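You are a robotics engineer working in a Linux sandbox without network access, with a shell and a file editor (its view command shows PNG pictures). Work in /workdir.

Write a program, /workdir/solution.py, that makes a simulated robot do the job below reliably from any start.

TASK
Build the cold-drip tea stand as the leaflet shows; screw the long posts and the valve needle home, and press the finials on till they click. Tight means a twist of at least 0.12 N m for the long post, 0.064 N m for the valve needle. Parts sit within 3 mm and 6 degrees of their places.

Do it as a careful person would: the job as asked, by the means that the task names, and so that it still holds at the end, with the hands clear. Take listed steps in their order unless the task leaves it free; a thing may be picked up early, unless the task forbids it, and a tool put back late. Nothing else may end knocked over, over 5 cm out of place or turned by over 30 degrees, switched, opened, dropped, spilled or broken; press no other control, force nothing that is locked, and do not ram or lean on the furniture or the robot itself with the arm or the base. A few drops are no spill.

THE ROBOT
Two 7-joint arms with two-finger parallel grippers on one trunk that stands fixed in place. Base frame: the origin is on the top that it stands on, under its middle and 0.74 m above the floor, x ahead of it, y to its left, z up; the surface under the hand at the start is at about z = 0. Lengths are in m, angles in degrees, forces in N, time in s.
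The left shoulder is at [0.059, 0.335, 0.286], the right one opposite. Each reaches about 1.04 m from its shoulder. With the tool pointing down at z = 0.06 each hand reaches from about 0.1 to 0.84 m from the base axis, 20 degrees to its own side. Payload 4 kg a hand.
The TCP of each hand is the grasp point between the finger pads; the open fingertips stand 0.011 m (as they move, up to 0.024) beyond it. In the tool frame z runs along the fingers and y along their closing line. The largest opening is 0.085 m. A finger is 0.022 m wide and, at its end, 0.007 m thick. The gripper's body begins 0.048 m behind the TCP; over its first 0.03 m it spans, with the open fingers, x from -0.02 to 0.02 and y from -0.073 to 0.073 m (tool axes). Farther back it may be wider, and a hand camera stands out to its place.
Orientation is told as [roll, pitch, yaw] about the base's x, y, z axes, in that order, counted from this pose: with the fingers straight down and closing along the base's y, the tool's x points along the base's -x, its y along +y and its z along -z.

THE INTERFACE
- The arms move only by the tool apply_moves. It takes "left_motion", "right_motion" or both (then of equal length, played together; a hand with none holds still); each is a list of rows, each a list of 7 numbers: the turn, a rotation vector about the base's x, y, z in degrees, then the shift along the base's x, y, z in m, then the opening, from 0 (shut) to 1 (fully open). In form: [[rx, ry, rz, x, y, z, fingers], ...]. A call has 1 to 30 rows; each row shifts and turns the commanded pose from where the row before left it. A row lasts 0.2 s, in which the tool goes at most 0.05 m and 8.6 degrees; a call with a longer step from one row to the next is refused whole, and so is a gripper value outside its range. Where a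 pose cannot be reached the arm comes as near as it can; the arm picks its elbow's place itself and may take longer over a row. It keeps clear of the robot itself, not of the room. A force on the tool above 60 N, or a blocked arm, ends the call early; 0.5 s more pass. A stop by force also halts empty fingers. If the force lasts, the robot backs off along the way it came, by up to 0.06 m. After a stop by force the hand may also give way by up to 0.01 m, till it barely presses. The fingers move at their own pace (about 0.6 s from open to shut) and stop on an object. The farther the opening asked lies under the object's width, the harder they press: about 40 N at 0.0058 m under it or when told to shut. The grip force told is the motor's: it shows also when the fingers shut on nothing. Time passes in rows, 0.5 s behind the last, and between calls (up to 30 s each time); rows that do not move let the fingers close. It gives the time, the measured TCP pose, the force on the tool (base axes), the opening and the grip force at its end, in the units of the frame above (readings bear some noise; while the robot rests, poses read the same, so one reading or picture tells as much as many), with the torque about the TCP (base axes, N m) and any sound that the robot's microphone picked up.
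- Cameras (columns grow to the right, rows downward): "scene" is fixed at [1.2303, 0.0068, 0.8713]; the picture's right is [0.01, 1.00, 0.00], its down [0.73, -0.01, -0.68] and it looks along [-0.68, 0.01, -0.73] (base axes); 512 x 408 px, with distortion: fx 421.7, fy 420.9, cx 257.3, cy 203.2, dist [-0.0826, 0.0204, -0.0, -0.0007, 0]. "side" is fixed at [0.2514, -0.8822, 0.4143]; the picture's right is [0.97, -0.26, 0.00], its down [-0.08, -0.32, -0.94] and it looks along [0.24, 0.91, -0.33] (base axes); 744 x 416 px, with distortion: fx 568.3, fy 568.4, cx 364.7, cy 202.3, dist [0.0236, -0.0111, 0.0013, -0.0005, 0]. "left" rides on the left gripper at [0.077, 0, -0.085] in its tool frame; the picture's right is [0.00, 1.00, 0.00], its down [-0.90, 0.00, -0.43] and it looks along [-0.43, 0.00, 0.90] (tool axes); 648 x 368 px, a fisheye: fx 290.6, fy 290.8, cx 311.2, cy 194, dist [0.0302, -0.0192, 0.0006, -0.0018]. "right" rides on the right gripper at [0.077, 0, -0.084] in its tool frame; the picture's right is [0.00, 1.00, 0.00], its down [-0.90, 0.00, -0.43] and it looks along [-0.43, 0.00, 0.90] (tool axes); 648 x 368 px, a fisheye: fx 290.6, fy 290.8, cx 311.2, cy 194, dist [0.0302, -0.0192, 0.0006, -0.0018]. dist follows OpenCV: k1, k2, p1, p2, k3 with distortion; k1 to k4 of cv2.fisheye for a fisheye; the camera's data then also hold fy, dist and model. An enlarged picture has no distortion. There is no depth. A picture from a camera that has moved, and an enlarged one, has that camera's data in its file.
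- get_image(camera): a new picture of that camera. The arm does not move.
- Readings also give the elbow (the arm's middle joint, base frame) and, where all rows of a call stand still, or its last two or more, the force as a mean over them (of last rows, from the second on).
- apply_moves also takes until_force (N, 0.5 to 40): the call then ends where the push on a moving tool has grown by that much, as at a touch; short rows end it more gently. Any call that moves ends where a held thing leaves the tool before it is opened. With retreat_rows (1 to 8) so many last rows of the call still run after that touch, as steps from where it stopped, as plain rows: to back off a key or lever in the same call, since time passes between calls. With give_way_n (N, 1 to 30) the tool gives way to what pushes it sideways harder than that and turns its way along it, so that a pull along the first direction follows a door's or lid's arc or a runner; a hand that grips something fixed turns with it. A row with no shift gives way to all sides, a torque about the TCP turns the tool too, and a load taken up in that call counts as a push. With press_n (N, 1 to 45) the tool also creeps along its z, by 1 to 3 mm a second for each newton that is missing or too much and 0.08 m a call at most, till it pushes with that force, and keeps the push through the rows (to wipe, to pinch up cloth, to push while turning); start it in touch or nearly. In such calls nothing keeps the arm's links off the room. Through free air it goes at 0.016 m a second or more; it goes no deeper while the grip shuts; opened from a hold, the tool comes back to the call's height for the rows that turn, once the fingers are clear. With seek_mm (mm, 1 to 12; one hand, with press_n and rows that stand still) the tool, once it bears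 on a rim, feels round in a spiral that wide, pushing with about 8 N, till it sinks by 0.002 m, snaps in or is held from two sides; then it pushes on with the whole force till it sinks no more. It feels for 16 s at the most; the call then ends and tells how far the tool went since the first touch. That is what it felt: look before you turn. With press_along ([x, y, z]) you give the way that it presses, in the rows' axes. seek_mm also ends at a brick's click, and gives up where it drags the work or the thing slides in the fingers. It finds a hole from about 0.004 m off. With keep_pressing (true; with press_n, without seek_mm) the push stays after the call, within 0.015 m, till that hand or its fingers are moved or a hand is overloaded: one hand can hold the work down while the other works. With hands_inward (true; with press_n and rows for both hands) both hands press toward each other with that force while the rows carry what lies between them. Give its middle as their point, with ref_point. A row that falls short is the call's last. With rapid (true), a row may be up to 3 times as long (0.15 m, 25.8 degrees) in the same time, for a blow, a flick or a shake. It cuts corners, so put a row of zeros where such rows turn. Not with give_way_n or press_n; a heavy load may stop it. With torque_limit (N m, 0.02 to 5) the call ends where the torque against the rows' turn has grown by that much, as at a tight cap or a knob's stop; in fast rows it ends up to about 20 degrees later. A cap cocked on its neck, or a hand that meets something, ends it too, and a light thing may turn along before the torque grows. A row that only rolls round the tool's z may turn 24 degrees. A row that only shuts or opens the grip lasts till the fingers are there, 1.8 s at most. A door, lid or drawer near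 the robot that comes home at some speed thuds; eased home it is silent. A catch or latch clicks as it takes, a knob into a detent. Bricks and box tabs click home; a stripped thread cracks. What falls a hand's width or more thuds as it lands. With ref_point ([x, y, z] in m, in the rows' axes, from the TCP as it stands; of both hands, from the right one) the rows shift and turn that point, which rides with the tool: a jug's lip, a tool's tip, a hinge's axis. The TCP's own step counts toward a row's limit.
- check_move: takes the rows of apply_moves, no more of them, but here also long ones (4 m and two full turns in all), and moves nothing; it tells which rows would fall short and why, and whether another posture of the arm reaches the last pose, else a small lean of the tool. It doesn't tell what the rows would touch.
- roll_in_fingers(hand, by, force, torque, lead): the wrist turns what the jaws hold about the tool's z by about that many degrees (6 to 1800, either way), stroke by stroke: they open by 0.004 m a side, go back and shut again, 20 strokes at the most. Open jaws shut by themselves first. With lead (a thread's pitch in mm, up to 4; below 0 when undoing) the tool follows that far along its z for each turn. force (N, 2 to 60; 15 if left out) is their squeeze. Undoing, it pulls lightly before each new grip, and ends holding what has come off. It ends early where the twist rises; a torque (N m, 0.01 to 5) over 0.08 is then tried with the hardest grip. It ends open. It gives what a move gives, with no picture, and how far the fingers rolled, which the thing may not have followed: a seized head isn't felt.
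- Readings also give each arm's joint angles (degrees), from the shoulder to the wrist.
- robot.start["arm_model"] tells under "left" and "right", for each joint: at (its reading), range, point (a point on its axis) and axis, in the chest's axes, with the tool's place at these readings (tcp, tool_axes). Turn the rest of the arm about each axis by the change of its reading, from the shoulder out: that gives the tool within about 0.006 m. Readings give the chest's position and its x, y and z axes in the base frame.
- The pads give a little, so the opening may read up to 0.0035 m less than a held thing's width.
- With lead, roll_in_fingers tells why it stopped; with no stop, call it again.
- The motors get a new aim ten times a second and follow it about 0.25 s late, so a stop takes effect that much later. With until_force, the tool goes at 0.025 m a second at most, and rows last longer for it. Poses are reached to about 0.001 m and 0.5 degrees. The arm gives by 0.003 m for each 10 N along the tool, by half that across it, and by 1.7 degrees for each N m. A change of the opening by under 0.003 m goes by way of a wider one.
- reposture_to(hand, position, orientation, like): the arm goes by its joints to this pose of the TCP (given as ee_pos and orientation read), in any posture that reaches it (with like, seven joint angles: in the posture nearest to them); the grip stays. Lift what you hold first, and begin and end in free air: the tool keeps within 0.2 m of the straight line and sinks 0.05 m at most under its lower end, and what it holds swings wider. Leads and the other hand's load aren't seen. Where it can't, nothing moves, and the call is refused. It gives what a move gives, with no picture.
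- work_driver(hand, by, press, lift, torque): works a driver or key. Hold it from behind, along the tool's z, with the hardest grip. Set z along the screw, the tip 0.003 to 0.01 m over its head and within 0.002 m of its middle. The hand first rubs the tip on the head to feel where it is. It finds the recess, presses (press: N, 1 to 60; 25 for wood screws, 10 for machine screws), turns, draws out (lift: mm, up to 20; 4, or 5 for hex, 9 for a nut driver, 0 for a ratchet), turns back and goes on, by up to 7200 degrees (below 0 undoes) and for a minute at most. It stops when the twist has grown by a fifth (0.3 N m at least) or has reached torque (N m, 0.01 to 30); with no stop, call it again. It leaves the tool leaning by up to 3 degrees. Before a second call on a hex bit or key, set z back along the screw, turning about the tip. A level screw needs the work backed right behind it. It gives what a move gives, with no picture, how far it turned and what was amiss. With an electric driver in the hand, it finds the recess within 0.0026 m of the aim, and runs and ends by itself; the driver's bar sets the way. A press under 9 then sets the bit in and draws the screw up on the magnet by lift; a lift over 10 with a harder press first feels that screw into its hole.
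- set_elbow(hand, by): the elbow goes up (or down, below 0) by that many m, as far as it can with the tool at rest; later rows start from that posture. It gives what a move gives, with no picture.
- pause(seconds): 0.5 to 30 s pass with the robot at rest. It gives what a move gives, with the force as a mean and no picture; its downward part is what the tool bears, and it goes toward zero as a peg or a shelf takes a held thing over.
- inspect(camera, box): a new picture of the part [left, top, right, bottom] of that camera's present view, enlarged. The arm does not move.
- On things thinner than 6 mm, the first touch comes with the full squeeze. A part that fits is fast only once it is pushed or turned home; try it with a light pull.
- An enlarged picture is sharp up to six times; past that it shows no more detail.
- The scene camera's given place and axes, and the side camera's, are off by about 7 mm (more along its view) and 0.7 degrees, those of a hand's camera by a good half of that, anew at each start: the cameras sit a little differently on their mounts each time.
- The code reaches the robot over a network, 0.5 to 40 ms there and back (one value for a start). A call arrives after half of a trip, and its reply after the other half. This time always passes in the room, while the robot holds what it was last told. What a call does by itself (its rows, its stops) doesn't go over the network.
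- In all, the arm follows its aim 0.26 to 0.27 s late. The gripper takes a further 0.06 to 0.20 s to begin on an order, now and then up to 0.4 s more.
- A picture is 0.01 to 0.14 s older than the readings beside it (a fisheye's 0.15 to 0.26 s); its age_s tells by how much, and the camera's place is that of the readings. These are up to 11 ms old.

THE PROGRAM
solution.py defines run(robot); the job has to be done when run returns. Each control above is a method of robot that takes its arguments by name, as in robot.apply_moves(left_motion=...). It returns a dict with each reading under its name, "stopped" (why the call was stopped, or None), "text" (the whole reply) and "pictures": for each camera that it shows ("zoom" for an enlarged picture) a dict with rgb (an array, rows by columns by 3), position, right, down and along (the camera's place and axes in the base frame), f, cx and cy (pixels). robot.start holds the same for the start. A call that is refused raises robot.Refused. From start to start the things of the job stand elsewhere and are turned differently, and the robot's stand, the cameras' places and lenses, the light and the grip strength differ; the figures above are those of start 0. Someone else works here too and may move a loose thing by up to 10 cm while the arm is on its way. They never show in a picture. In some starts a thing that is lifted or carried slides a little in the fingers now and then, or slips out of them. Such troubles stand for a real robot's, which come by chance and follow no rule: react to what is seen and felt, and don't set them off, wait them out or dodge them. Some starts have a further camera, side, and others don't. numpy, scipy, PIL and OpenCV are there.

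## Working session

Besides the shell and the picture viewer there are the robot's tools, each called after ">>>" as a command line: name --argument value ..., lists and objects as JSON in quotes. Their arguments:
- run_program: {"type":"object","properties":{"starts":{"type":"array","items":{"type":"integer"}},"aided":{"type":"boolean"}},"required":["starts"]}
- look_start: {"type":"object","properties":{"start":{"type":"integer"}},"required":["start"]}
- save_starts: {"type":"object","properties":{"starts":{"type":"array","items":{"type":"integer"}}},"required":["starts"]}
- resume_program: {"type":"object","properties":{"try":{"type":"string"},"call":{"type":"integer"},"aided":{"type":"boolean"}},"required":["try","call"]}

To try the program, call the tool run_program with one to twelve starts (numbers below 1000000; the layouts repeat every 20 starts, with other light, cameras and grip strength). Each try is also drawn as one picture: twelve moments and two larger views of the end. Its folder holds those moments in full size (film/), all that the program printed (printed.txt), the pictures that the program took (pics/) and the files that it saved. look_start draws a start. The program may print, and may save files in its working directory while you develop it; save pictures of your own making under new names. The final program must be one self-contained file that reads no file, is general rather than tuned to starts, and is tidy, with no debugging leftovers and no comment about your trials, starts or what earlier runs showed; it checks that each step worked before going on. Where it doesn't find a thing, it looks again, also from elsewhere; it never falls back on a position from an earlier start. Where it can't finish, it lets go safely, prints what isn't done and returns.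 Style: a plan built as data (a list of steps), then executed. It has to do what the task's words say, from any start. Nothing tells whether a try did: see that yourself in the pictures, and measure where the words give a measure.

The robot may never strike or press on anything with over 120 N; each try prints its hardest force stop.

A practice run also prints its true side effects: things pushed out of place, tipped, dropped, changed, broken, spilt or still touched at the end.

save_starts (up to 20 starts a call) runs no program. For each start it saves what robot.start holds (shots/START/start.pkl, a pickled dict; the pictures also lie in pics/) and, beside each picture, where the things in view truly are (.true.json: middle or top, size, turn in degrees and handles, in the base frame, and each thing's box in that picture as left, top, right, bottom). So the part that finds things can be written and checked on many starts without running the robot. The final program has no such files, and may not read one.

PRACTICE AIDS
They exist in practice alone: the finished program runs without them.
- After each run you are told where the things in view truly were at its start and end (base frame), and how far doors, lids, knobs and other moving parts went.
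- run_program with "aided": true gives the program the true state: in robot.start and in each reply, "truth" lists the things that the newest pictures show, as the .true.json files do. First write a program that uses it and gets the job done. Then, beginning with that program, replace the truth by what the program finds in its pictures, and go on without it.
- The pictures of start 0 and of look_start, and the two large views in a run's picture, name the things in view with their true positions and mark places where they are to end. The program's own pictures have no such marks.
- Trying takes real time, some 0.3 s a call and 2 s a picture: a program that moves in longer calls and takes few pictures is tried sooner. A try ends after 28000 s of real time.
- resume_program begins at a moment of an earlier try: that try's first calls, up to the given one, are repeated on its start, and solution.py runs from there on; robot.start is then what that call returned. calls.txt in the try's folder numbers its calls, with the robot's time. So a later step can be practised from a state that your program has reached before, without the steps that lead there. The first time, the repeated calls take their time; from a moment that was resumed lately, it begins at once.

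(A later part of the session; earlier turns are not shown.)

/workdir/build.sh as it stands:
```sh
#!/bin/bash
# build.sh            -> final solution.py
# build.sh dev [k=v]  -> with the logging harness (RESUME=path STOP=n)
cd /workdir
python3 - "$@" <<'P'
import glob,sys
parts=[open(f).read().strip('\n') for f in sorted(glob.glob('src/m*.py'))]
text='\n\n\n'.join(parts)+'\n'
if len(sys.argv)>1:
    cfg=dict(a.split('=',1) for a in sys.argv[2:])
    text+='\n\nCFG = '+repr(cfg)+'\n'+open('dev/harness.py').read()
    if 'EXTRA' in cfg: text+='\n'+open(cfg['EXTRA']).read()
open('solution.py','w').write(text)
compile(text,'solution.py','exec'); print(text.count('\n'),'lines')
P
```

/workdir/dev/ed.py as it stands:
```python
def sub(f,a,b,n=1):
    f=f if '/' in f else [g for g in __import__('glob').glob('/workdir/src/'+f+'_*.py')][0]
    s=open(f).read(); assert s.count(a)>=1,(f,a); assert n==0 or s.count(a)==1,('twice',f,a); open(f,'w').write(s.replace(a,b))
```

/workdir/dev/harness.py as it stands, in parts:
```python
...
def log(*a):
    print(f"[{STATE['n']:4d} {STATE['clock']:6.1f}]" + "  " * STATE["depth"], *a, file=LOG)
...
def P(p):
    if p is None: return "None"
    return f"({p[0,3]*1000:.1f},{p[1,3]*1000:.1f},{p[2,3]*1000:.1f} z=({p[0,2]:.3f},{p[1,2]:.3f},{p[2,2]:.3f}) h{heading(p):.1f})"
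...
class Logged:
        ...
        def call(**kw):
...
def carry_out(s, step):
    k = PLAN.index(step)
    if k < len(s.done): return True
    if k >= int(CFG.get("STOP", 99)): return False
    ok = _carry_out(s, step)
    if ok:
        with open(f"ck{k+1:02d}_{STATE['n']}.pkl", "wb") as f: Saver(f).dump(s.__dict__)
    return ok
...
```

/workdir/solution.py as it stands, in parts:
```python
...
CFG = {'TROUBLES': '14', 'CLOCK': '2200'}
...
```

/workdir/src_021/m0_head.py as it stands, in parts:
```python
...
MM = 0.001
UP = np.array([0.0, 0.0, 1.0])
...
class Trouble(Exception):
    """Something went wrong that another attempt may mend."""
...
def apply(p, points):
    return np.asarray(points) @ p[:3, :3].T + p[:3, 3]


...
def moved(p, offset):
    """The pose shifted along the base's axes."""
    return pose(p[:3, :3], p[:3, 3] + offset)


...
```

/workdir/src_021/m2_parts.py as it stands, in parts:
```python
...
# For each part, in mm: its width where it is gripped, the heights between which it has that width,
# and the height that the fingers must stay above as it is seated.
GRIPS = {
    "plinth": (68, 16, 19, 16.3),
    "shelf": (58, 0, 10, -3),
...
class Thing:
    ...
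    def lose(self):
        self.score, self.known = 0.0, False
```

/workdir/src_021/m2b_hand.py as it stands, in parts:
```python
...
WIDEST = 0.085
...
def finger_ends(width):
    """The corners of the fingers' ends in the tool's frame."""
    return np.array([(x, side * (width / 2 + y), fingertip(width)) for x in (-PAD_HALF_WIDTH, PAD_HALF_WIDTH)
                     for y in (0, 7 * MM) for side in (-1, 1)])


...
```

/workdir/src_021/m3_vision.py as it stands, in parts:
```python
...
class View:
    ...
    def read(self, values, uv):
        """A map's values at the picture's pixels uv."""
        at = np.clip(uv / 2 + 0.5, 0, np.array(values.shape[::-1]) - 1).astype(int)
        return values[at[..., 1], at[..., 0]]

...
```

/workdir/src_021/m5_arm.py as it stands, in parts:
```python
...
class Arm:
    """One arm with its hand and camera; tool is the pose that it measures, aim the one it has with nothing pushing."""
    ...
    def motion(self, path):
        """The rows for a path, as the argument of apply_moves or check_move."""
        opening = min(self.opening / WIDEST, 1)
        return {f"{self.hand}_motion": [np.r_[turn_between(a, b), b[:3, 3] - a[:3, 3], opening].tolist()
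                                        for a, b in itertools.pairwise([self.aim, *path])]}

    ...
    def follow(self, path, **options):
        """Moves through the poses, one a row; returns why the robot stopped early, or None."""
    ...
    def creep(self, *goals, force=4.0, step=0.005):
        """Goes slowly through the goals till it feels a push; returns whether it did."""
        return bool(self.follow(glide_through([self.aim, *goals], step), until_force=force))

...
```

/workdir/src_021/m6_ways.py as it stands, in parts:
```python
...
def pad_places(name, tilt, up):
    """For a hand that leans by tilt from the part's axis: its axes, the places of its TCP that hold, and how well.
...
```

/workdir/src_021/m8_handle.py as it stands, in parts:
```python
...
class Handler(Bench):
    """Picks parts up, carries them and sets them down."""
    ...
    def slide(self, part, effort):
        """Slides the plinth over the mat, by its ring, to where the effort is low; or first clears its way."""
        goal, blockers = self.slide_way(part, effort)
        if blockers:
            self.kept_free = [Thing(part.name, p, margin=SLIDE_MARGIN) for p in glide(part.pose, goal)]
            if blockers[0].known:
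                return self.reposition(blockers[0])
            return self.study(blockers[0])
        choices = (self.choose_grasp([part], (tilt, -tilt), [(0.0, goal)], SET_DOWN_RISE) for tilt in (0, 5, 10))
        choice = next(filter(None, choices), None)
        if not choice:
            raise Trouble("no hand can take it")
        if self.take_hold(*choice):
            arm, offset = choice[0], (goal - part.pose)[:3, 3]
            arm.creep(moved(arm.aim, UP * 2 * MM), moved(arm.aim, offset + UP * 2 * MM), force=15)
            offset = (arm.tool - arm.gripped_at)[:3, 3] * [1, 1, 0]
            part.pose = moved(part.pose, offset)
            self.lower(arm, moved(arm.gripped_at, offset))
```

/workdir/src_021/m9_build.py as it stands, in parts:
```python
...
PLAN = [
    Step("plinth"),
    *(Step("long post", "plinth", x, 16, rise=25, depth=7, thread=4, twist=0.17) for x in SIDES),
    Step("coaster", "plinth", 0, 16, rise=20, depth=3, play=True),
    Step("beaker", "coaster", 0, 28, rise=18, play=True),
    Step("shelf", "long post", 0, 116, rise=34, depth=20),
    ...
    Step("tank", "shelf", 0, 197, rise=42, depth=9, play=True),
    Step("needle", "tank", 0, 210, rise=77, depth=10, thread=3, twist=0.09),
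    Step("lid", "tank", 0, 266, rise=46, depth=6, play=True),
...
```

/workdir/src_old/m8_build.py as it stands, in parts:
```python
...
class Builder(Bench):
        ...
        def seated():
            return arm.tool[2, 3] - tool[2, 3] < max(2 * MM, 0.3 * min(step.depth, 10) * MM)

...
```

```bash
cd /workdir && cat > /tmp/e.py <<'E'
exec(open('/workdir/dev/ed.py').read())
sub('m1','''# and the height that the fingers must stay above as it is seated.''','''# and the height that the fingers must stay above as it is seated (on the plinth they close in light touch with it).''')
sub('m1','"plinth": (68, 16, 19, 16.3)','"plinth": (68, 16, 19, 14)')
sub('m8','''            arm.creep(moved(arm.aim, UP * 2 * MM), moved(arm.aim, offset + UP * 2 * MM), force=15)''','''            arm.creep(moved(arm.tool, UP * MM), moved(arm.tool, offset + UP * MM), force=15)''')
sub('m8','''        return False


    def slide_way''','''        return False

    def slide_way''')
sub('m9','''depth=10, thread=3, twist=0.09),''','''depth=10, thread=3, twist=0.09, play=True),''')
E
python3 /tmp/e.py
cat > dev/drops.py <<'E'
# dev only: lets go of a part on its way, to try the recovery
DROP = dict(rng=None, at=None, done=set())
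_hover0 = Handler.hover
def hover_d(s, arm, targets, rise):
    if DROP["rng"] is None:
        seed = int(abs(sum(arm.robot.start["left_joint angles"])) * 10 + arm.robot.start["pictures"]["scene"]["rgb"][::7, ::7].sum())
        DROP["rng"] = rng = np.random.default_rng(seed)
        odds = {"plinth": 0, "tank": 0, "needle": 0.7, "lid": 0.4, "long post": 0.15, "shelf": 0.15, "short post": 0.12, "finial": 0.12}
        DROP["steps"] = {k: rng.uniform(float(CFG.get("FROM", 0.15)), 1.05) for k, st in enumerate(PLAN) if rng.random() < odds.get(st.part, 0.22)}
        log("DROPS", [(k, PLAN[k].part, round(f, 2)) for k, f in DROP["steps"].items()])
    k = len(s.done)
    if k in DROP["steps"] and k not in DROP["done"] and arm.load.name == PLAN[k].part:
        DROP["done"].add(k); DROP["at"] = DROP["steps"][k]
    return _hover0(s, arm, targets, rise)
Handler.hover = hover_d
_travel0 = Arm.travel
def travel_d(s, path, **o):
    f, DROP["at"] = DROP["at"], None
    if f is None or not s.load: return _travel0(s, path, **o)
    n = min(max(1, int(f * len(path))), 26)
    path = (list(path) + [path[-1]] * 4)[:n + 2]
    m = s.motion(path)
    for row in m[s.hand + "_motion"][n:]: row[6] = min((s.load.width + 0.02) / WIDEST, 1)
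    load, s.load = s.load, None
    s.read(s.call("apply_moves", **m)); s.aim = s.tool
    s.opening = 0.0; s.follow([s.aim] * 2)
    log("DROPPED", load.name, round(f, 2), P(s.tool))
    load.lose(); raise Trouble("it was let fall")
Arm.travel = travel_d
E
sed -n 80,125p dev/harness.py; ./build.sh dev TROUBLES=16 CLOCK=2400 EXTRA=dev/drops.py; cat > /tmp/t.py <<'E'
exec(''.join(open(f).read()+'\n' for f in sorted(__import__('glob').glob('/workdir/src/m*.py'))))
for t in (0,5,10):
    axes,tcp,merit=pad_places('plinth',t,(0.,0.,1.))
    b=(merit+tcp[:,2]).argmax(); print(t,tcp[b]*1000,merit[b], apply(moved(axes,tcp[b]),finger_ends(0.068))[:,2].min()*1000, apply(moved(axes,tcp[b]),finger_ends(0.085))[:,2].min()*1000)
E
python3 /tmp/t.py
```

```text
def near_truth(point, reach=0.03):
    T = STATE["truth"]; T = T["things"] if isinstance(T, dict) else T
    for t in T:
        d = np.array(t["centre"]) - point
        if np.linalg.norm(d) < reach: log("      truth", t["name"], (d * 1000).round(1), "yaw", t.get("yaw"), "tilt", t.get("tilt"), "z", t.get("foot_top_z"))
def stock(r, b, *a):
    for t in b.loose: log("   ", brief(t), f"tilt{t.tilt:.0f}")
BUILDER = []
for _n in ("get_bearings", "fetch", "pick", "insert", "screw_home", "reposition", "set_down", "carry_out", "park", "finish", "lay_plinth", "put_back", "grip_from_above", "click_home", "slide"):
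    if _n == "park": continue
    if hasattr(Builder, _n): traced(Builder, _n, enter=True)
traced(Builder, "take_stock", stock, enter=True)
traced(Builder, "study", lambda r, b, part: (log("      found", brief(part), f"tilt{part.tilt:.0f}"), near_truth(part.middle)), enter=True)
traced(Builder, "confirm", lambda r, b, arm, part: near_truth(part.middle))
traced(Builder, "measure_load", lambda r, b, arm, *a: (log("      held", P(arm.held)), near_truth(apply(arm.tool @ arm.held, arm.load.shape.middle))))
traced(Builder, "check_fit", lambda r, b, job: near_truth(job.part.middle, 0.012), enter=True)
for _n in ("choose_grasp", "measure_stand", "measure_seat", "calibrate_on", "hover", "room_to_turn", "slide_way"):
    traced(Builder, _n)
traced(globals(), "calibrate", lambda r, cam, *a: (log("      mount", (cam.mount[:3, 3] * 1000).round(2), turn_between(np.eye(4), cam.mount).round(2)), r is not None and near_truth(apply(r, SHAPES["plinth"].middle))))
traced(Arm, "twist")
_fit_pose = fit_pose
def fit_pose(shape, views, start, *a, **kw):
    r = _fit_pose(shape, views, start, *a, **kw)
    if sys._getframe(1).f_code.co_name != "refine":
        who = sys._getframe(1).f_code.co_name; who = sys._getframe(2).f_code.co_name if who == "fit_built" else who
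        log("fit", who, f"q{r[1]:.2f} d", ((r[0] - start)[:3, 3] * 1000).round(1), "rot", turn_between(start, r[0]).round(1))
    return r
import sys
class Saver(pickle.Pickler):
    def persistent_id(s, o):
        if isinstance(o, Logged): return ("robot",)
        if isinstance(o, View): return ("view",)
        if isinstance(o, type) and globals().get(o.__name__) is o and o.__module__ == Builder.__module__: return ("class", o.__name__)
        if isinstance(o, Shape):
            for k, v in SHAPES.items():
                if v is o: return ("shape", k)
class Loader(pickle.Unpickler):
    def persistent_load(s, i):
        return None if i[0] == "view" else s.robot if i[0] == "robot" else globals()[i[1]] if i[0] == "class" else SHAPES[i[1]]
_carry_out = Builder.carry_out
def carry_out(s, step):
    k = PLAN.index(step)
    if k < len(s.done): return True
    if k >= int(CFG.get("STOP", 99)): return False
    ok = _carry_out(s, step)
    if ok:
2601 lines
0 [1.04083409e-14 0.00000000e+00 3.36455328e+01] 0.5333333483333325 16.5 22.619293679692397
5 [-7.2029143   0.         34.61073128] 0.23418255101552354 16.571729245041798 22.667737164817694
10 [-5.4118949  0.        35.5065916] 0.11613593543131828 16.711408021566104 22.737735880285776Traceback (most recent call last):
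  File "/tmp/e.py", line 2, in <module>
    sub('m1','''# and the height that the fingers must stay above as it is seated.''','''# and the height that the fingers must stay above as it is seated (on the plinth they close in light touch with it).''')
    ~~~^^^^^^^^^^^^^^^^^^^^^^^^^^^^^^^^^^^^^^^^^^^^^^^^^^^^^^^^^^^^^^^^^^^^^^^^^^^^^^^^^^^^^^^^^^^^^^^^^^^^^^^^^^^^^^^^^^^^^^^^^^^^^^^^^^^^^^^^^^^^^^^^^^^^^^^^^^^^^^^^^^^^^^^^^^^^^^^^^^^^^^^^^^^^^^^^^^^^^^^^^^
  File "<string>", line 3, in sub
AssertionError: ('/workdir/src/m1_shapes.py', '# and the height that the fingers must stay above as it is seated.')
```

```bash
cd /workdir && sed -i "s/sub('m1'/sub('m2_'/" /tmp/e.py && cat dev/ed.py && python3 /tmp/e.py && python3 /tmp/t.py && ./build.sh dev TROUBLES=16 CLOCK=2400 EXTRA=dev/drops.py && OMP_NUM_THREADS=1 timeout 500 python3 dev/fake.py 7 2>&1 | tail -8
```

```text
def sub(f,a,b,n=1):
    f=f if '/' in f else [g for g in __import__('glob').glob('/workdir/src/'+f+'_*.py')][0]
    s=open(f).read(); assert s.count(a)>=1,(f,a); assert n==0 or s.count(a)==1,('twice',f,a); open(f,'w').write(s.replace(a,b))Traceback (most recent call last):
  File "/tmp/e.py", line 2, in <module>
    sub('m2_','''# and the height that the fingers must stay above as it is seated.''','''# and the height that the fingers must stay above as it is seated (on the plinth they close in light touch with it).''')
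    ~~~^^^^^^^^^^^^^^^^^^^^^^^^^^^^^^^^^^^^^^^^^^^^^^^^^^^^^^^^^^^^^^^^^^^^^^^^^^^^^^^^^^^^^^^^^^^^^^^^^^^^^^^^^^^^^^^^^^^^^^^^^^^^^^^^^^^^^^^^^^^^^^^^^^^^^^^^^^^^^^^^^^^^^^^^^^^^^^^^^^^^^^^^^^^^^^^^^^^^^^^^^^^
  File "<string>", line 2, in sub
IndexError: list index out of range
```

```bash
cd /workdir && sed -i "s/sub('m2_'/sub('m2'/" /tmp/e.py && python3 /tmp/e.py && python3 /tmp/t.py && ./build.sh dev TROUBLES=16 CLOCK=2400 EXTRA=dev/drops.py && OMP_NUM_THREADS=1 timeout 500 python3 dev/fake.py 7 2>&1 | tail -8
```

```text
0 [ 0.5         0.         31.14553279] 0.8875000046874996 14.000000000000002 20.1192936796924
5 [ 0.7970857   0.         32.11073128] 0.78801609420486 14.071729245041794 20.16773716481769
10 [ 1.0881051  0.        33.0065916] 0.6844720873634679 14.2114080215661 20.237735880285776
2600 lines
7 views 6 c3 c3 (slide [0.567 0.049] ['short post'] 2.7s) short:R (down T0) (slide [0.567 0.049] [] 0.2s) plint:L c3 c3 long :L long :L coast:R<9/10> beake:L shelf:L dripp:L strai:L10 sprea:L short:L short:L shelf:R<4/5> (study 2) finia:L (study 2) finia:L<2/2> tank:L needl:L20 needl:L lid:L-30 | robot 790s calls 353 pics 81 rep 5 q7 -102..96 cpu 36s
```

>>> run_program --starts '[220,222,223,226,227,228,232,234,236,237,225,233]' --aided true

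```text
start 220: the program ran to its end; ended at 952 s after 515 calls; force stops 0; side effects: none; picture: runs/022_start220/film.png
truly, at the start (base frame, m): stand plinth middle [0.484, 0.053, 0.024], turned 45.0 degrees; cork coaster middle [0.803, 0.095, 0.016], turned 104.0 degrees; white beaker middle [0.549, -0.103, 0.042], turned 164.0 degrees; stand shelf middle [0.371, -0.18, 0.025], turned 45.0 degrees; short post middle [0.173, -0.102, 0.054], turned 109.0 degrees; stand shelf middle [0.433, -0.243, 0.025], turned 45.0 degrees; short post middle [0.419, 0.131, 0.054], turned 158.0 degrees; green dripper middle [0.555, 0.209, 0.035], turned 45.0 degrees; leaf strainer middle [0.795, 0.308, 0.023], turned 106.0 degrees; red spreader middle [0.673, 0.055, 0.022], turned -132.0 degrees; water tank middle [0.658, 0.209, 0.048], turned -144.0 degrees; tank lid middle [0.724, 0.386, 0.008], turned 56.0 degrees; long post middle [0.202, -0.131, 0.07], turned 45.0 degrees; brass finial middle [0.132, -0.158, 0.01], turned 173.0 degrees; long post middle [0.251, -0.081, 0.07], turned 45.0 degrees; brass finial middle [0.256, -0.181, 0.02], turned -144.0 degrees
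truly, at the end (base frame, m): stand plinth middle [0.485, 0.052, 0.024], turned 45.0 degrees; cork coaster middle [0.485, 0.052, 0.032], turned 153.0 degrees; white beaker middle [0.486, 0.053, 0.07], turned -176.0 degrees; stand shelf middle [0.485, 0.052, 0.131], turned 46.0 degrees; short post middle [0.539, 0.105, 0.18], turned 103.0 degrees; stand shelf middle [0.485, 0.053, 0.211], turned 45.0 degrees; short post middle [0.432, -0.001, 0.18], turned 158.0 degrees; green dripper middle [0.485, 0.052, 0.137], turned 37.0 degrees; leaf strainer middle [0.485, 0.052, 0.149], turned 81.0 degrees; red spreader middle [0.486, 0.053, 0.177], turned -126.0 degrees; water tank middle [0.485, 0.053, 0.245], turned -135.0 degrees; tank lid middle [0.486, 0.053, 0.284], turned 50.0 degrees; long post middle [0.432, -0.001, 0.086], turned 92.0 degrees; brass finial middle [0.539, 0.105, 0.226], turned 175.0 degrees; long post middle [0.538, 0.105, 0.086], turned 42.0 degrees; brass finial middle [0.432, -0.001, 0.226], turned -139.0 degrees
[512] The stand is built.
clock 952 calls 515 cpu 80 mem 187

start 222: the program ran to its end; ended at 979 s after 526 calls; force stops 0; side effects: none; picture: runs/022_start222/film.png
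truly, at the start (base frame, m): stand plinth middle [0.514, 0.103, 0.024], turned 134.0 degrees; cork coaster middle [0.825, 0.085, 0.016], turned -123.0 degrees; white beaker middle [0.698, 0.063, 0.042], turned -129.0 degrees; stand shelf middle [0.385, -0.174, 0.025], turned 45.0 degrees; short post middle [0.287, -0.184, 0.054], turned 27.0 degrees; stand shelf middle [0.447, -0.236, 0.025], turned 45.0 degrees; short post middle [0.387, 0.018, 0.054], turned -171.0 degrees; green dripper middle [0.6, 0.281, 0.035], turned -64.0 degrees; leaf strainer middle [0.648, 0.41, 0.023], turned 107.0 degrees; red spreader middle [0.778, 0.342, 0.012], turned -73.0 degrees; water tank middle [0.523, -0.091, 0.048], turned -63.0 degrees; tank lid middle [0.699, -0.054, 0.017], turned -121.0 degrees; long post middle [0.215, -0.125, 0.07], turned 45.0 degrees; brass finial middle [0.325, 0.029, 0.02], turned 36.0 degrees; long post middle [0.264, -0.076, 0.07], turned 45.0 degrees; brass finial middle [0.585, -0.046, 0.02], turned -80.0 degrees
truly, at the end (base frame, m): stand plinth middle [0.515, 0.103, 0.024], turned 134.0 degrees; cork coaster middle [0.514, 0.103, 0.032], turned 174.0 degrees; white beaker middle [0.515, 0.104, 0.07], turned -139.0 degrees; stand shelf middle [0.516, 0.104, 0.131], turned 134.0 degrees; short post middle [0.567, 0.049, 0.18], turned 24.0 degrees; stand shelf middle [0.516, 0.104, 0.211], turned -46.0 degrees; short post middle [0.464, 0.158, 0.18], turned -166.0 degrees; green dripper middle [0.516, 0.104, 0.137], turned -66.0 degrees; leaf strainer middle [0.515, 0.103, 0.149], turned 106.0 degrees; red spreader middle [0.515, 0.103, 0.177], turned -73.0 degrees; water tank middle [0.515, 0.104, 0.245], turned -63.0 degrees;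 tank lid middle [0.515, 0.104, 0.284], turned -60.0 degrees; long post middle [0.567, 0.049, 0.086], turned 93.0 degrees; brass finial middle [0.567, 0.049, 0.226], turned 36.0 degrees; long post middle [0.463, 0.158, 0.086], turned 47.0 degrees; brass finial middle [0.464, 0.158, 0.226], turned -74.0 degrees
[524] The stand is built.
clock 979 calls 526 cpu 82 mem 187

start 223: the program ran to its end; ended at 926 s after 513 calls; force stops 0; side effects: none; picture: runs/022_start223/film.png
truly, at the start (base frame, m): stand plinth middle [0.403, 0.027, 0.024], turned 36.0 degrees; cork coaster middle [0.742, 0.151, 0.016], turned 135.0 degrees; white beaker middle [0.48, -0.08, 0.042], turned -165.0 degrees; stand shelf middle [0.371, -0.18, 0.025], turned 45.0 degrees; short post middle [0.158, -0.076, 0.044], turned 111.0 degrees; stand shelf middle [0.433, -0.243, 0.025], turned 45.0 degrees; short post middle [0.626, -0.139, 0.044], turned 169.0 degrees; green dripper middle [0.815, 0.281, 0.029], turned -152.0 degrees; leaf strainer middle [0.577, 0.358, 0.023], turned 9.0 degrees; red spreader middle [0.687, 0.262, 0.022], turned 30.0 degrees; water tank middle [0.82, 0.105, 0.048], turned -162.0 degrees; tank lid middle [0.769, 0.354, 0.008], turned 24.0 degrees; long post middle [0.202, -0.131, 0.07], turned 45.0 degrees; brass finial middle [0.272, -0.17, 0.02], turned 81.0 degrees; long post middle [0.251, -0.081, 0.07], turned 45.0 degrees; brass finial middle [0.511, -0.011, 0.02], turned 59.0 degrees
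truly, at the end (base frame, m): stand plinth middle [0.403, 0.026, 0.024], turned 36.0 degrees; cork coaster middle [0.403, 0.025, 0.032], turned -82.0 degrees; white beaker middle [0.402, 0.025, 0.07], turned -170.0 degrees; stand shelf middle [0.403, 0.026, 0.131], turned 36.0 degrees; short post middle [0.464, 0.07, 0.18], turned 110.0 degrees; stand shelf middle [0.404, 0.027, 0.211], turned 36.0 degrees; short post middle [0.343, -0.018, 0.18], turned 177.0 degrees; green dripper middle [0.403, 0.025, 0.137], turned 109.0 degrees; leaf strainer middle [0.404, 0.025, 0.149], turned 7.0 degrees; red spreader middle [0.404, 0.026, 0.177], turned 23.0 degrees; water tank middle [0.404, 0.027, 0.245], turned 180.0 degrees; tank lid middle [0.404, 0.027, 0.284], turned 16.0 degrees; long post middle [0.343, -0.018, 0.086], turned 52.0 degrees; brass finial middle [0.343, -0.018, 0.226], turned 81.0 degrees; long post middle [0.464, 0.07, 0.086], turned 56.0 degrees; brass finial middle [0.464, 0.07, 0.226], turned 63.0 degrees
[510] The stand is built.
clock 926 calls 513 cpu 73 mem 187

start 226: the program ran to its end; ended at 1522 s after 869 calls; force stops 0; side effects: none; picture: runs/022_start226/film.png
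truly, at the start (base frame, m): stand plinth middle [0.513, 0.166, 0.024], turned -143.0 degrees; cork coaster middle [0.721, 0.158, 0.016], turned -134.0 degrees; white beaker middle [0.516, -0.105, 0.042], turned -110.0 degrees; stand shelf middle [0.371, -0.18, 0.025], turned 45.0 degrees; short post middle [0.247, -0.311, 0.011], turned -46.0 degrees; stand shelf middle [0.433, -0.243, 0.025], turned 45.0 degrees; short post middle [0.105, -0.072, 0.011], turned -136.0 degrees; green dripper middle [0.626, 0.405, 0.025], turned 94.0 degrees; leaf strainer middle [0.68, 0.053, 0.033], turned 169.0 degrees; red spreader middle [0.573, 0.343, 0.012], turned -121.0 degrees; water tank middle [0.892, 0.266, 0.027], turned 131.0 degrees; tank lid middle [0.737, -0.011, 0.017], turned -34.0 degrees; long post middle [0.202, -0.131, 0.07], turned 45.0 degrees; brass finial middle [0.328, -0.064, 0.02], turned 30.0 degrees; long post middle [0.251, -0.081, 0.07], turned 45.0 degrees; brass finial middle [0.397, -0.072, 0.02], turned 119.0 degrees
truly, at the end (base frame, m): stand plinth middle [0.514, 0.166, 0.024], turned -143.0 degrees; cork coaster middle [0.513, 0.167, 0.032], turned -110.0 degrees; white beaker middle [0.514, 0.166, 0.07], turned -115.0 degrees; stand shelf middle [0.514, 0.167, 0.211], turned 37.0 degrees; short post middle [0.454, 0.121, 0.18], turned -149.0 degrees; stand shelf middle [0.515, 0.166, 0.131], turned 37.0 degrees; short post middle [0.574, 0.212, 0.18], turned -131.0 degrees; green dripper middle [0.514, 0.166, 0.137], turned 95.0 degrees; leaf strainer middle [0.515, 0.166, 0.149], turned 169.0 degrees; red spreader middle [0.516, 0.166, 0.177], turned -114.0 degrees; water tank middle [0.514, 0.168, 0.245], turned 85.0 degrees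; tank lid middle [0.514, 0.169, 0.284], turned -11.0 degrees; long post middle [0.454, 0.121, 0.086], turned 101.0 degrees; brass finial middle [0.454, 0.121, 0.226], turned 26.0 degrees; long post middle [0.573, 0.212, 0.086], turned 49.0 degrees; brass finial middle [0.574, 0.212, 0.226], turned 127.0 degrees
[195] coaster: the fingers did not close on it
[293] shelf: it slipped out of the fingers
[561] shelf: it does not go in
[638] finial: the fingers met something
[745] needle: it slipped out of the fingers
[867] The stand is built.
clock 1522 calls 869 cpu 130 mem 190

start 227: the program ran to its end; ended at 1056 s after 563 calls; force stops 0; side effects: none; picture: runs/022_start227/film.png
truly, at the start (base frame, m): stand plinth middle [0.702, 0.019, 0.024], turned 41.0 degrees; cork coaster middle [0.585, -0.161, 0.016], turned 134.0 degrees; white beaker middle [0.42, 0.086, 0.042], turned -15.0 degrees; stand shelf middle [0.371, -0.18, 0.025], turned 45.0 degrees; short post middle [0.583, 0.068, 0.054], turned 100.0 degrees; stand shelf middle [0.433, -0.243, 0.025], turned 45.0 degrees; short post middle [0.375, -0.045, 0.054], turned 117.0 degrees; green dripper middle [0.624, 0.402, 0.025], turned -161.0 degrees; leaf strainer middle [0.75, 0.365, 0.023], turned -108.0 degrees; red spreader middle [0.592, 0.237, 0.022], turned 20.0 degrees; water tank middle [0.669, 0.197, 0.048], turned 126.0 degrees; tank lid middle [0.831, 0.258, 0.014], turned -161.0 degrees; long post middle [0.202, -0.131, 0.07], turned 45.0 degrees; brass finial middle [0.121, -0.173, 0.01], turned -88.0 degrees; long post middle [0.251, -0.081, 0.07], turned 45.0 degrees; brass finial middle [0.109, -0.109, 0.01], turned 34.0 degrees
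truly, at the end (base frame, m): stand plinth middle [0.569, 0.048, 0.024], turned 41.0 degrees; cork coaster middle [0.568, 0.048, 0.032], turned 176.0 degrees; white beaker middle [0.568, 0.047, 0.07], turned -23.0 degrees; stand shelf middle [0.569, 0.048, 0.131], turned 41.0 degrees; short post middle [0.626, 0.097, 0.18], turned 26.0 degrees; stand shelf middle [0.57, 0.049, 0.211], turned 41.0 degrees; short post middle [0.513, -0.001, 0.18], turned 123.0 degrees; green dripper middle [0.57, 0.048, 0.137], turned -160.0 degrees; leaf strainer middle [0.57, 0.048, 0.149], turned -117.0 degrees; red spreader middle [0.57, 0.048, 0.177], turned 13.0 degrees; water tank middle [0.569, 0.049, 0.245], turned 75.0 degrees; tank lid middle [0.57, 0.049, 0.284], turned -180.0 degrees; long post middle [0.513, -0.001, 0.086], turned 47.0 degrees; brass finial middle [0.626, 0.097, 0.226], turned -86.0 degrees; long post middle [0.626, 0.097, 0.086], turned 44.0 degrees; brass finial middle [0.513, -0.001, 0.226], turned 45.0 degrees
[560] The stand is built.
clock 1056 calls 563 cpu 75 mem 188

start 228: the program ran to its end; ended at 908 s after 493 calls; force stops 0; side effects: none; picture: runs/022_start228/film.png
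truly, at the start (base frame, m): stand plinth middle [0.489, 0.104, 0.024], turned -95.0 degrees; cork coaster middle [0.636, 0.087, 0.016], turned -12.0 degrees; white beaker middle [0.649, 0.005, 0.042], turned 109.0 degrees; stand shelf middle [0.54, -0.165, 0.025], turned 90.0 degrees; short post middle [0.345, -0.191, 0.054], turned 161.0 degrees; stand shelf middle [0.628, -0.165, 0.025], turned 90.0 degrees; short post middle [0.46, -0.048, 0.054], turned -53.0 degrees; green dripper middle [0.391, 0.278, 0.035], turned 4.0 degrees; leaf strainer middle [0.466, 0.437, 0.033], turned 72.0 degrees; red spreader middle [0.309, 0.353, 0.012], turned -9.0 degrees; water tank middle [0.515, 0.276, 0.048], turned 86.0 degrees; tank lid middle [0.654, 0.239, 0.018], turned 116.0 degrees; long post middle [0.385, -0.25, 0.07], turned 90.0 degrees; brass finial middle [0.367, 0.048, 0.02], turned 152.0 degrees; long post middle [0.385, -0.18, 0.07], turned 90.0 degrees; brass finial middle [0.321, -0.276, 0.014], turned 71.0 degrees
truly, at the end (base frame, m): stand plinth middle [0.49, 0.104, 0.024], turned -95.0 degrees; cork coaster middle [0.49, 0.104, 0.032], turned -17.0 degrees; white beaker middle [0.49, 0.105, 0.07], turned 104.0 degrees; stand shelf middle [0.49, 0.104, 0.131], turned -95.0 degrees; short post middle [0.496, 0.179, 0.18], turned 160.0 degrees; stand shelf middle [0.491, 0.104, 0.211], turned -95.0 degrees; short post middle [0.484, 0.029, 0.18], turned -56.0 degrees; green dripper middle [0.491, 0.103, 0.137], turned 0.0 degrees; leaf strainer middle [0.492, 0.103, 0.149], turned 77.0 degrees; red spreader middle [0.492, 0.103, 0.177], turned -11.0 degrees; water tank middle [0.491, 0.105, 0.245], turned 87.0 degrees; tank lid middle [0.49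, 0.105, 0.284], turned 100.0 degrees; long post middle [0.484, 0.029, 0.086], turned 91.0 degrees; brass finial middle [0.484, 0.029, 0.226], turned 148.0 degrees; long post middle [0.496, 0.179, 0.086], turned 93.0 degrees; brass finial middle [0.496, 0.179, 0.226], turned -170.0 degrees
[490] The stand is built.
clock 908 calls 493 cpu 59 mem 190

start 232: the program ran to its end; ended at 904 s after 488 calls; force stops 0; side effects: none; picture: runs/022_start232/film.png
truly, at the start (base frame, m): stand plinth middle [0.455, 0.03, 0.024], turned 90.0 degrees; cork coaster middle [0.562, 0.084, 0.016], turned -155.0 degrees; white beaker middle [0.674, -0.071, 0.042], turned 164.0 degrees; stand shelf middle [0.54, -0.215, 0.025], turned 90.0 degrees; short post middle [0.338, -0.281, 0.054], turned -100.0 degrees; stand shelf middle [0.628, -0.215, 0.025], turned 90.0 degrees; short post middle [0.689, -0.171, 0.044], turned 137.0 degrees; green dripper middle [0.302, 0.376, 0.025], turned -99.0 degrees; leaf strainer middle [0.64, 0.193, 0.033], turned -104.0 degrees; red spreader middle [0.416, 0.186, 0.022], turned -80.0 degrees; water tank middle [0.534, 0.444, 0.038], turned 61.0 degrees; tank lid middle [0.389, 0.322, 0.018], turned -61.0 degrees; long post middle [0.385, -0.3, 0.07], turned 90.0 degrees; brass finial middle [0.687, -0.285, 0.01], turned -49.0 degrees; long post middle [0.385, -0.23, 0.07], turned 90.0 degrees; brass finial middle [0.444, -0.315, 0.02], turned -144.0 degrees
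truly, at the end (base frame, m): stand plinth middle [0.457, 0.029, 0.024], turned 89.0 degrees; cork coaster middle [0.458, 0.028, 0.032], turned 132.0 degrees; white beaker middle [0.458, 0.028, 0.07], turned 121.0 degrees; stand shelf middle [0.457, 0.03, 0.131], turned -91.0 degrees; short post middle [0.458, 0.104, 0.18], turned -109.0 degrees; stand shelf middle [0.456, 0.029, 0.211], turned -91.0 degrees; short post middle [0.456, -0.046, 0.18], turned 134.0 degrees; green dripper middle [0.456, 0.03, 0.137], turned -97.0 degrees; leaf strainer middle [0.455, 0.029, 0.149], turned -108.0 degrees; red spreader middle [0.456, 0.031, 0.177], turned -87.0 degrees; water tank middle [0.457, 0.029, 0.245], turned 50.0 degrees; tank lid middle [0.457, 0.03, 0.284], turned -71.0 degrees; long post middle [0.456, -0.046, 0.086], turned 93.0 degrees; brass finial middle [0.456, -0.046, 0.226], turned -46.0 degrees; long post middle [0.458, 0.104, 0.086], turned 98.0 degrees; brass finial middle [0.458, 0.104, 0.226], turned -102.0 degrees
[485] The stand is built.
clock 904 calls 488 cpu 57 mem 189

start 234: the program ran to its end; ended at 966 s after 526 calls; force stops 0; side effects: none; picture: runs/022_start234/film.png
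truly, at the start (base frame, m): stand plinth middle [0.477, 0.032, 0.024], turned -143.0 degrees; cork coaster middle [0.704, 0.006, 0.016], turned 143.0 degrees; white beaker middle [0.615, 0.133, 0.042], turned 120.0 degrees; stand shelf middle [0.371, -0.18, 0.025], turned 45.0 degrees; short post middle [0.141, -0.079, 0.044], turned 87.0 degrees; stand shelf middle [0.433, -0.243, 0.025], turned 45.0 degrees; short post middle [0.496, -0.274, 0.044], turned -173.0 degrees; green dripper middle [0.733, 0.28, 0.035], turned -145.0 degrees; leaf strainer middle [0.783, 0.096, 0.033], turned 123.0 degrees; red spreader middle [0.647, 0.354, 0.022], turned 42.0 degrees; water tank middle [0.554, 0.256, 0.048], turned 56.0 degrees; tank lid middle [0.859, 0.179, 0.018], turned 98.0 degrees; long post middle [0.202, -0.131, 0.07], turned 45.0 degrees; brass finial middle [0.221, -0.056, 0.02], turned 30.0 degrees; long post middle [0.251, -0.081, 0.07], turned 45.0 degrees; brass finial middle [0.42, 0.154, 0.02], turned -47.0 degrees
truly, at the end (base frame, m): stand plinth middle [0.477, 0.032, 0.024], turned -143.0 degrees; cork coaster middle [0.478, 0.031, 0.032], turned 152.0 degrees; white beaker middle [0.478, 0.032, 0.07], turned 129.0 degrees; stand shelf middle [0.477, 0.032, 0.131], turned 37.0 degrees; short post middle [0.537, 0.077, 0.18], turned 90.0 degrees; stand shelf middle [0.477, 0.032, 0.211], turned 37.0 degrees; short post middle [0.418, -0.014, 0.18], turned -173.0 degrees; green dripper middle [0.477, 0.033, 0.137], turned -142.0 degrees; leaf strainer middle [0.477, 0.033, 0.149], turned 122.0 degrees; red spreader middle [0.478, 0.032, 0.177], turned 39.0 degrees; water tank middle [0.476, 0.032, 0.245], turned 58.0 degrees; tank lid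 middle [0.477, 0.032, 0.284], turned 88.0 degrees; long post middle [0.418, -0.014, 0.086], turned 47.0 degrees; brass finial middle [0.418, -0.014, 0.226], turned 60.0 degrees; long post middle [0.537, 0.077, 0.086], turned 51.0 degrees; brass finial middle [0.537, 0.077, 0.226], turned -43.0 degrees
[523] The stand is built.
clock 966 calls 526 cpu 75 mem 187

start 236: the program ran to its end; ended at 981 s after 552 calls; force stops 0; side effects: none; picture: runs/022_start236/film.png
truly, at the start (base frame, m): stand plinth middle [0.494, 0.061, 0.024], turned 45.0 degrees; cork coaster middle [0.625, -0.018, 0.016], turned -37.0 degrees; white beaker middle [0.568, -0.131, 0.042], turned -85.0 degrees; stand shelf middle [0.38, -0.171, 0.025], turned 45.0 degrees; short post middle [0.163, -0.17, 0.044], turned 132.0 degrees; stand shelf middle [0.442, -0.234, 0.025], turned 45.0 degrees; short post middle [0.275, -0.15, 0.054], turned 51.0 degrees; green dripper middle [0.551, 0.222, 0.035], turned -2.0 degrees; leaf strainer middle [0.634, 0.344, 0.033], turned -140.0 degrees; red spreader middle [0.862, 0.163, 0.022], turned -40.0 degrees; water tank middle [0.705, 0.301, 0.048], turned -65.0 degrees; tank lid middle [0.807, 0.064, 0.018], turned -175.0 degrees; long post middle [0.21, -0.121, 0.07], turned 45.0 degrees; brass finial middle [0.258, -0.01, 0.02], turned 41.0 degrees; long post middle [0.26, -0.072, 0.07], turned 45.0 degrees; brass finial middle [0.348, 0.053, 0.02], turned -30.0 degrees
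truly, at the end (base frame, m): stand plinth middle [0.496, 0.058, 0.024], turned 46.0 degrees; cork coaster middle [0.496, 0.059, 0.032], turned -54.0 degrees; white beaker middle [0.495, 0.059, 0.07], turned -59.0 degrees; stand shelf middle [0.496, 0.058, 0.211], turned 46.0 degrees; short post middle [0.548, 0.112, 0.18], turned 137.0 degrees; stand shelf middle [0.495, 0.059, 0.131], turned 46.0 degrees; short post middle [0.444, 0.005, 0.18], turned 48.0 degrees; green dripper middle [0.496, 0.058, 0.137], turned 1.0 degrees; leaf strainer middle [0.496, 0.06, 0.149], turned -153.0 degrees; red spreader middle [0.496, 0.059, 0.177], turned -36.0 degrees; water tank middle [0.496, 0.059, 0.245], turned -57.0 degrees; tank lid middle [0.496, 0.059, 0.284], turned 161.0 degrees; long post middle [0.443, 0.005, 0.086], turned 46.0 degrees; brass finial middle [0.548, 0.112, 0.226], turned 47.0 degrees; long post middle [0.548, 0.112, 0.086], turned 47.0 degrees; brass finial middle [0.444, 0.005, 0.226], turned -35.0 degrees
[261] strainer: the fingers did not close on it
[549] The stand is built.
clock 981 calls 552 cpu 70 mem 192

start 237: the program ran to its end; ended at 956 s after 538 calls; force stops 0; side effects: none; picture: runs/022_start237/film.png
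truly, at the start (base frame, m): stand plinth middle [0.484, 0.053, 0.024], turned 45.0 degrees; cork coaster middle [0.678, 0.045, 0.016], turned 114.0 degrees; white beaker middle [0.599, 0.237, 0.042], turned 53.0 degrees; stand shelf middle [0.371, -0.18, 0.025], turned 45.0 degrees; short post middle [0.387, 0.118, 0.054], turned -172.0 degrees; stand shelf middle [0.433, -0.243, 0.025], turned 45.0 degrees; short post middle [0.388, -0.067, 0.054], turned -84.0 degrees; green dripper middle [0.556, 0.364, 0.025], turned 159.0 degrees; leaf strainer middle [0.625, -0.04, 0.033], turned -142.0 degrees; red spreader middle [0.779, 0.344, 0.012], turned -24.0 degrees; water tank middle [0.475, 0.182, 0.048], turned 45.0 degrees; tank lid middle [0.824, 0.284, 0.008], turned -43.0 degrees; long post middle [0.202, -0.131, 0.07], turned 45.0 degrees; brass finial middle [0.32, 0.019, 0.02], turned 122.0 degrees; long post middle [0.251, -0.081, 0.07], turned 45.0 degrees; brass finial middle [0.275, -0.054, 0.02], turned -55.0 degrees
truly, at the end (base frame, m): stand plinth middle [0.485, 0.053, 0.024], turned 45.0 degrees; cork coaster middle [0.485, 0.054, 0.032], turned 109.0 degrees; white beaker middle [0.485, 0.054, 0.07], turned 54.0 degrees; stand shelf middle [0.485, 0.054, 0.131], turned 45.0 degrees; short post middle [0.538, 0.107, 0.18], turned 173.0 degrees; stand shelf middle [0.486, 0.054, 0.211], turned 45.0 degrees; short post middle [0.433, 0.0, 0.18], turned -80.0 degrees; green dripper middle [0.484, 0.055, 0.137], turned 161.0 degrees; leaf strainer middle [0.484, 0.055, 0.149], turned 116.0 degrees; red spreader middle [0.485, 0.056, 0.177], turned -23.0 degrees; water tank middle [0.485, 0.054, 0.245], turned 8.0 degrees; tank lid middle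 [0.485, 0.054, 0.284], turned -45.0 degrees; long post middle [0.432, 0.0, 0.086], turned 53.0 degrees; brass finial middle [0.538, 0.107, 0.226], turned 120.0 degrees; long post middle [0.538, 0.107, 0.086], turned 52.0 degrees; brass finial middle [0.433, 0.0, 0.226], turned -57.0 degrees
[260] strainer: the fingers did not close on it
[535] The stand is built.
clock 956 calls 538 cpu 70 mem 189

start 225: the program ran to its end; ended at 951 s after 529 calls; force stops 0; side effects: none; picture: runs/022_start225/film.png
truly, at the start (base frame, m): stand plinth middle [0.486, 0.051, 0.024], turned 46.0 degrees; cork coaster middle [0.687, 0.049, 0.016], turned -11.0 degrees; white beaker middle [0.617, -0.093, 0.042], turned 127.0 degrees; stand shelf middle [0.377, -0.184, 0.025], turned 46.0 degrees; short post middle [0.593, 0.014, 0.054], turned 29.0 degrees; stand shelf middle [0.44, -0.245, 0.025], turned 46.0 degrees; short post middle [0.363, -0.044, 0.054], turned 66.0 degrees; green dripper middle [0.724, 0.177, 0.035], turned 45.0 degrees; leaf strainer middle [0.612, 0.436, 0.022], turned -125.0 degrees; red spreader middle [0.547, 0.215, 0.022], turned 71.0 degrees; water tank middle [0.621, 0.178, 0.048], turned -43.0 degrees; tank lid middle [0.808, 0.147, 0.018], turned 161.0 degrees; long post middle [0.206, -0.138, 0.07], turned 46.0 degrees; brass finial middle [0.128, -0.196, 0.01], turned 88.0 degrees; long post middle [0.255, -0.087, 0.07], turned 46.0 degrees; brass finial middle [0.318, 0.012, 0.02], turned 68.0 degrees
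truly, at the end (base frame, m): stand plinth middle [0.486, 0.05, 0.024], turned 46.0 degrees; cork coaster middle [0.485, 0.049, 0.032], turned -10.0 degrees; white beaker middle [0.485, 0.05, 0.07], turned 156.0 degrees; stand shelf middle [0.486, 0.05, 0.211], turned 46.0 degrees; short post middle [0.538, 0.104, 0.18], turned 21.0 degrees; stand shelf middle [0.487, 0.05, 0.131], turned 46.0 degrees; short post middle [0.434, -0.004, 0.18], turned 64.0 degrees; green dripper middle [0.487, 0.051, 0.137], turned 36.0 degrees; leaf strainer middle [0.487, 0.051, 0.149], turned 126.0 degrees; red spreader middle [0.486, 0.051, 0.177], turned 67.0 degrees; water tank middle [0.487, 0.05, 0.245], turned -39.0 degrees; tank lid middle [0.487, 0.05, 0.284], turned 158.0 degrees; long post middle [0.434, -0.004, 0.086], turned 60.0 degrees; brass finial middle [0.538, 0.104, 0.226], turned 94.0 degrees; long post middle [0.538, 0.104, 0.086], turned 60.0 degrees; brass finial middle [0.434, -0.004, 0.226], turned 64.0 degrees
[526] The stand is built.
clock 951 calls 529 cpu 76 mem 190

start 233: the program ran to its end; ended at 952 s after 514 calls; force stops 0; side effects: none; picture: runs/022_start233/film.png
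truly, at the start (base frame, m): stand plinth middle [0.484, 0.053, 0.024], turned 45.0 degrees; cork coaster middle [0.663, -0.05, 0.016], turned 108.0 degrees; white beaker middle [0.745, 0.018, 0.042], turned 146.0 degrees; stand shelf middle [0.371, -0.18, 0.025], turned 45.0 degrees; short post middle [0.115, -0.138, 0.044], turned -82.0 degrees; stand shelf middle [0.433, -0.243, 0.025], turned 45.0 degrees; short post middle [0.483, -0.117, 0.054], turned -19.0 degrees; green dripper middle [0.837, 0.259, 0.025], turned 67.0 degrees; leaf strainer middle [0.847, 0.15, 0.033], turned -38.0 degrees; red spreader middle [0.574, 0.334, 0.016], turned 135.0 degrees; water tank middle [0.742, 0.294, 0.048], turned 92.0 degrees; tank lid middle [0.676, 0.154, 0.018], turned 63.0 degrees; long post middle [0.202, -0.131, 0.07], turned 45.0 degrees; brass finial middle [0.298, -0.283, 0.02], turned -15.0 degrees; long post middle [0.251, -0.081, 0.07], turned 45.0 degrees; brass finial middle [0.569, -0.197, 0.01], turned -127.0 degrees
truly, at the end (base frame, m): stand plinth middle [0.485, 0.052, 0.024], turned 45.0 degrees; cork coaster middle [0.485, 0.053, 0.032], turned 110.0 degrees; white beaker middle [0.485, 0.052, 0.07], turned 120.0 degrees; stand shelf middle [0.485, 0.052, 0.211], turned 45.0 degrees; short post middle [0.538, 0.105, 0.18], turned -59.0 degrees; stand shelf middle [0.485, 0.052, 0.131], turned 45.0 degrees; short post middle [0.432, -0.001, 0.18], turned 20.0 degrees; green dripper middle [0.486, 0.052, 0.137], turned 58.0 degrees; leaf strainer middle [0.485, 0.053, 0.149], turned -23.0 degrees; red spreader middle [0.484, 0.053, 0.177], turned -1.0 degrees; water tank middle [0.485, 0.052, 0.245], turned 98.0 degrees; tank lid middle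 [0.485, 0.052, 0.284], turned 45.0 degrees; long post middle [0.432, -0.001, 0.086], turned 47.0 degrees; brass finial middle [0.432, -0.001, 0.226], turned -18.0 degrees; long post middle [0.538, 0.105, 0.086], turned 44.0 degrees; brass finial middle [0.538, 0.105, 0.226], turned -51.0 degrees
[511] The stand is built.
clock 952 calls 514 cpu 58 mem 187
```

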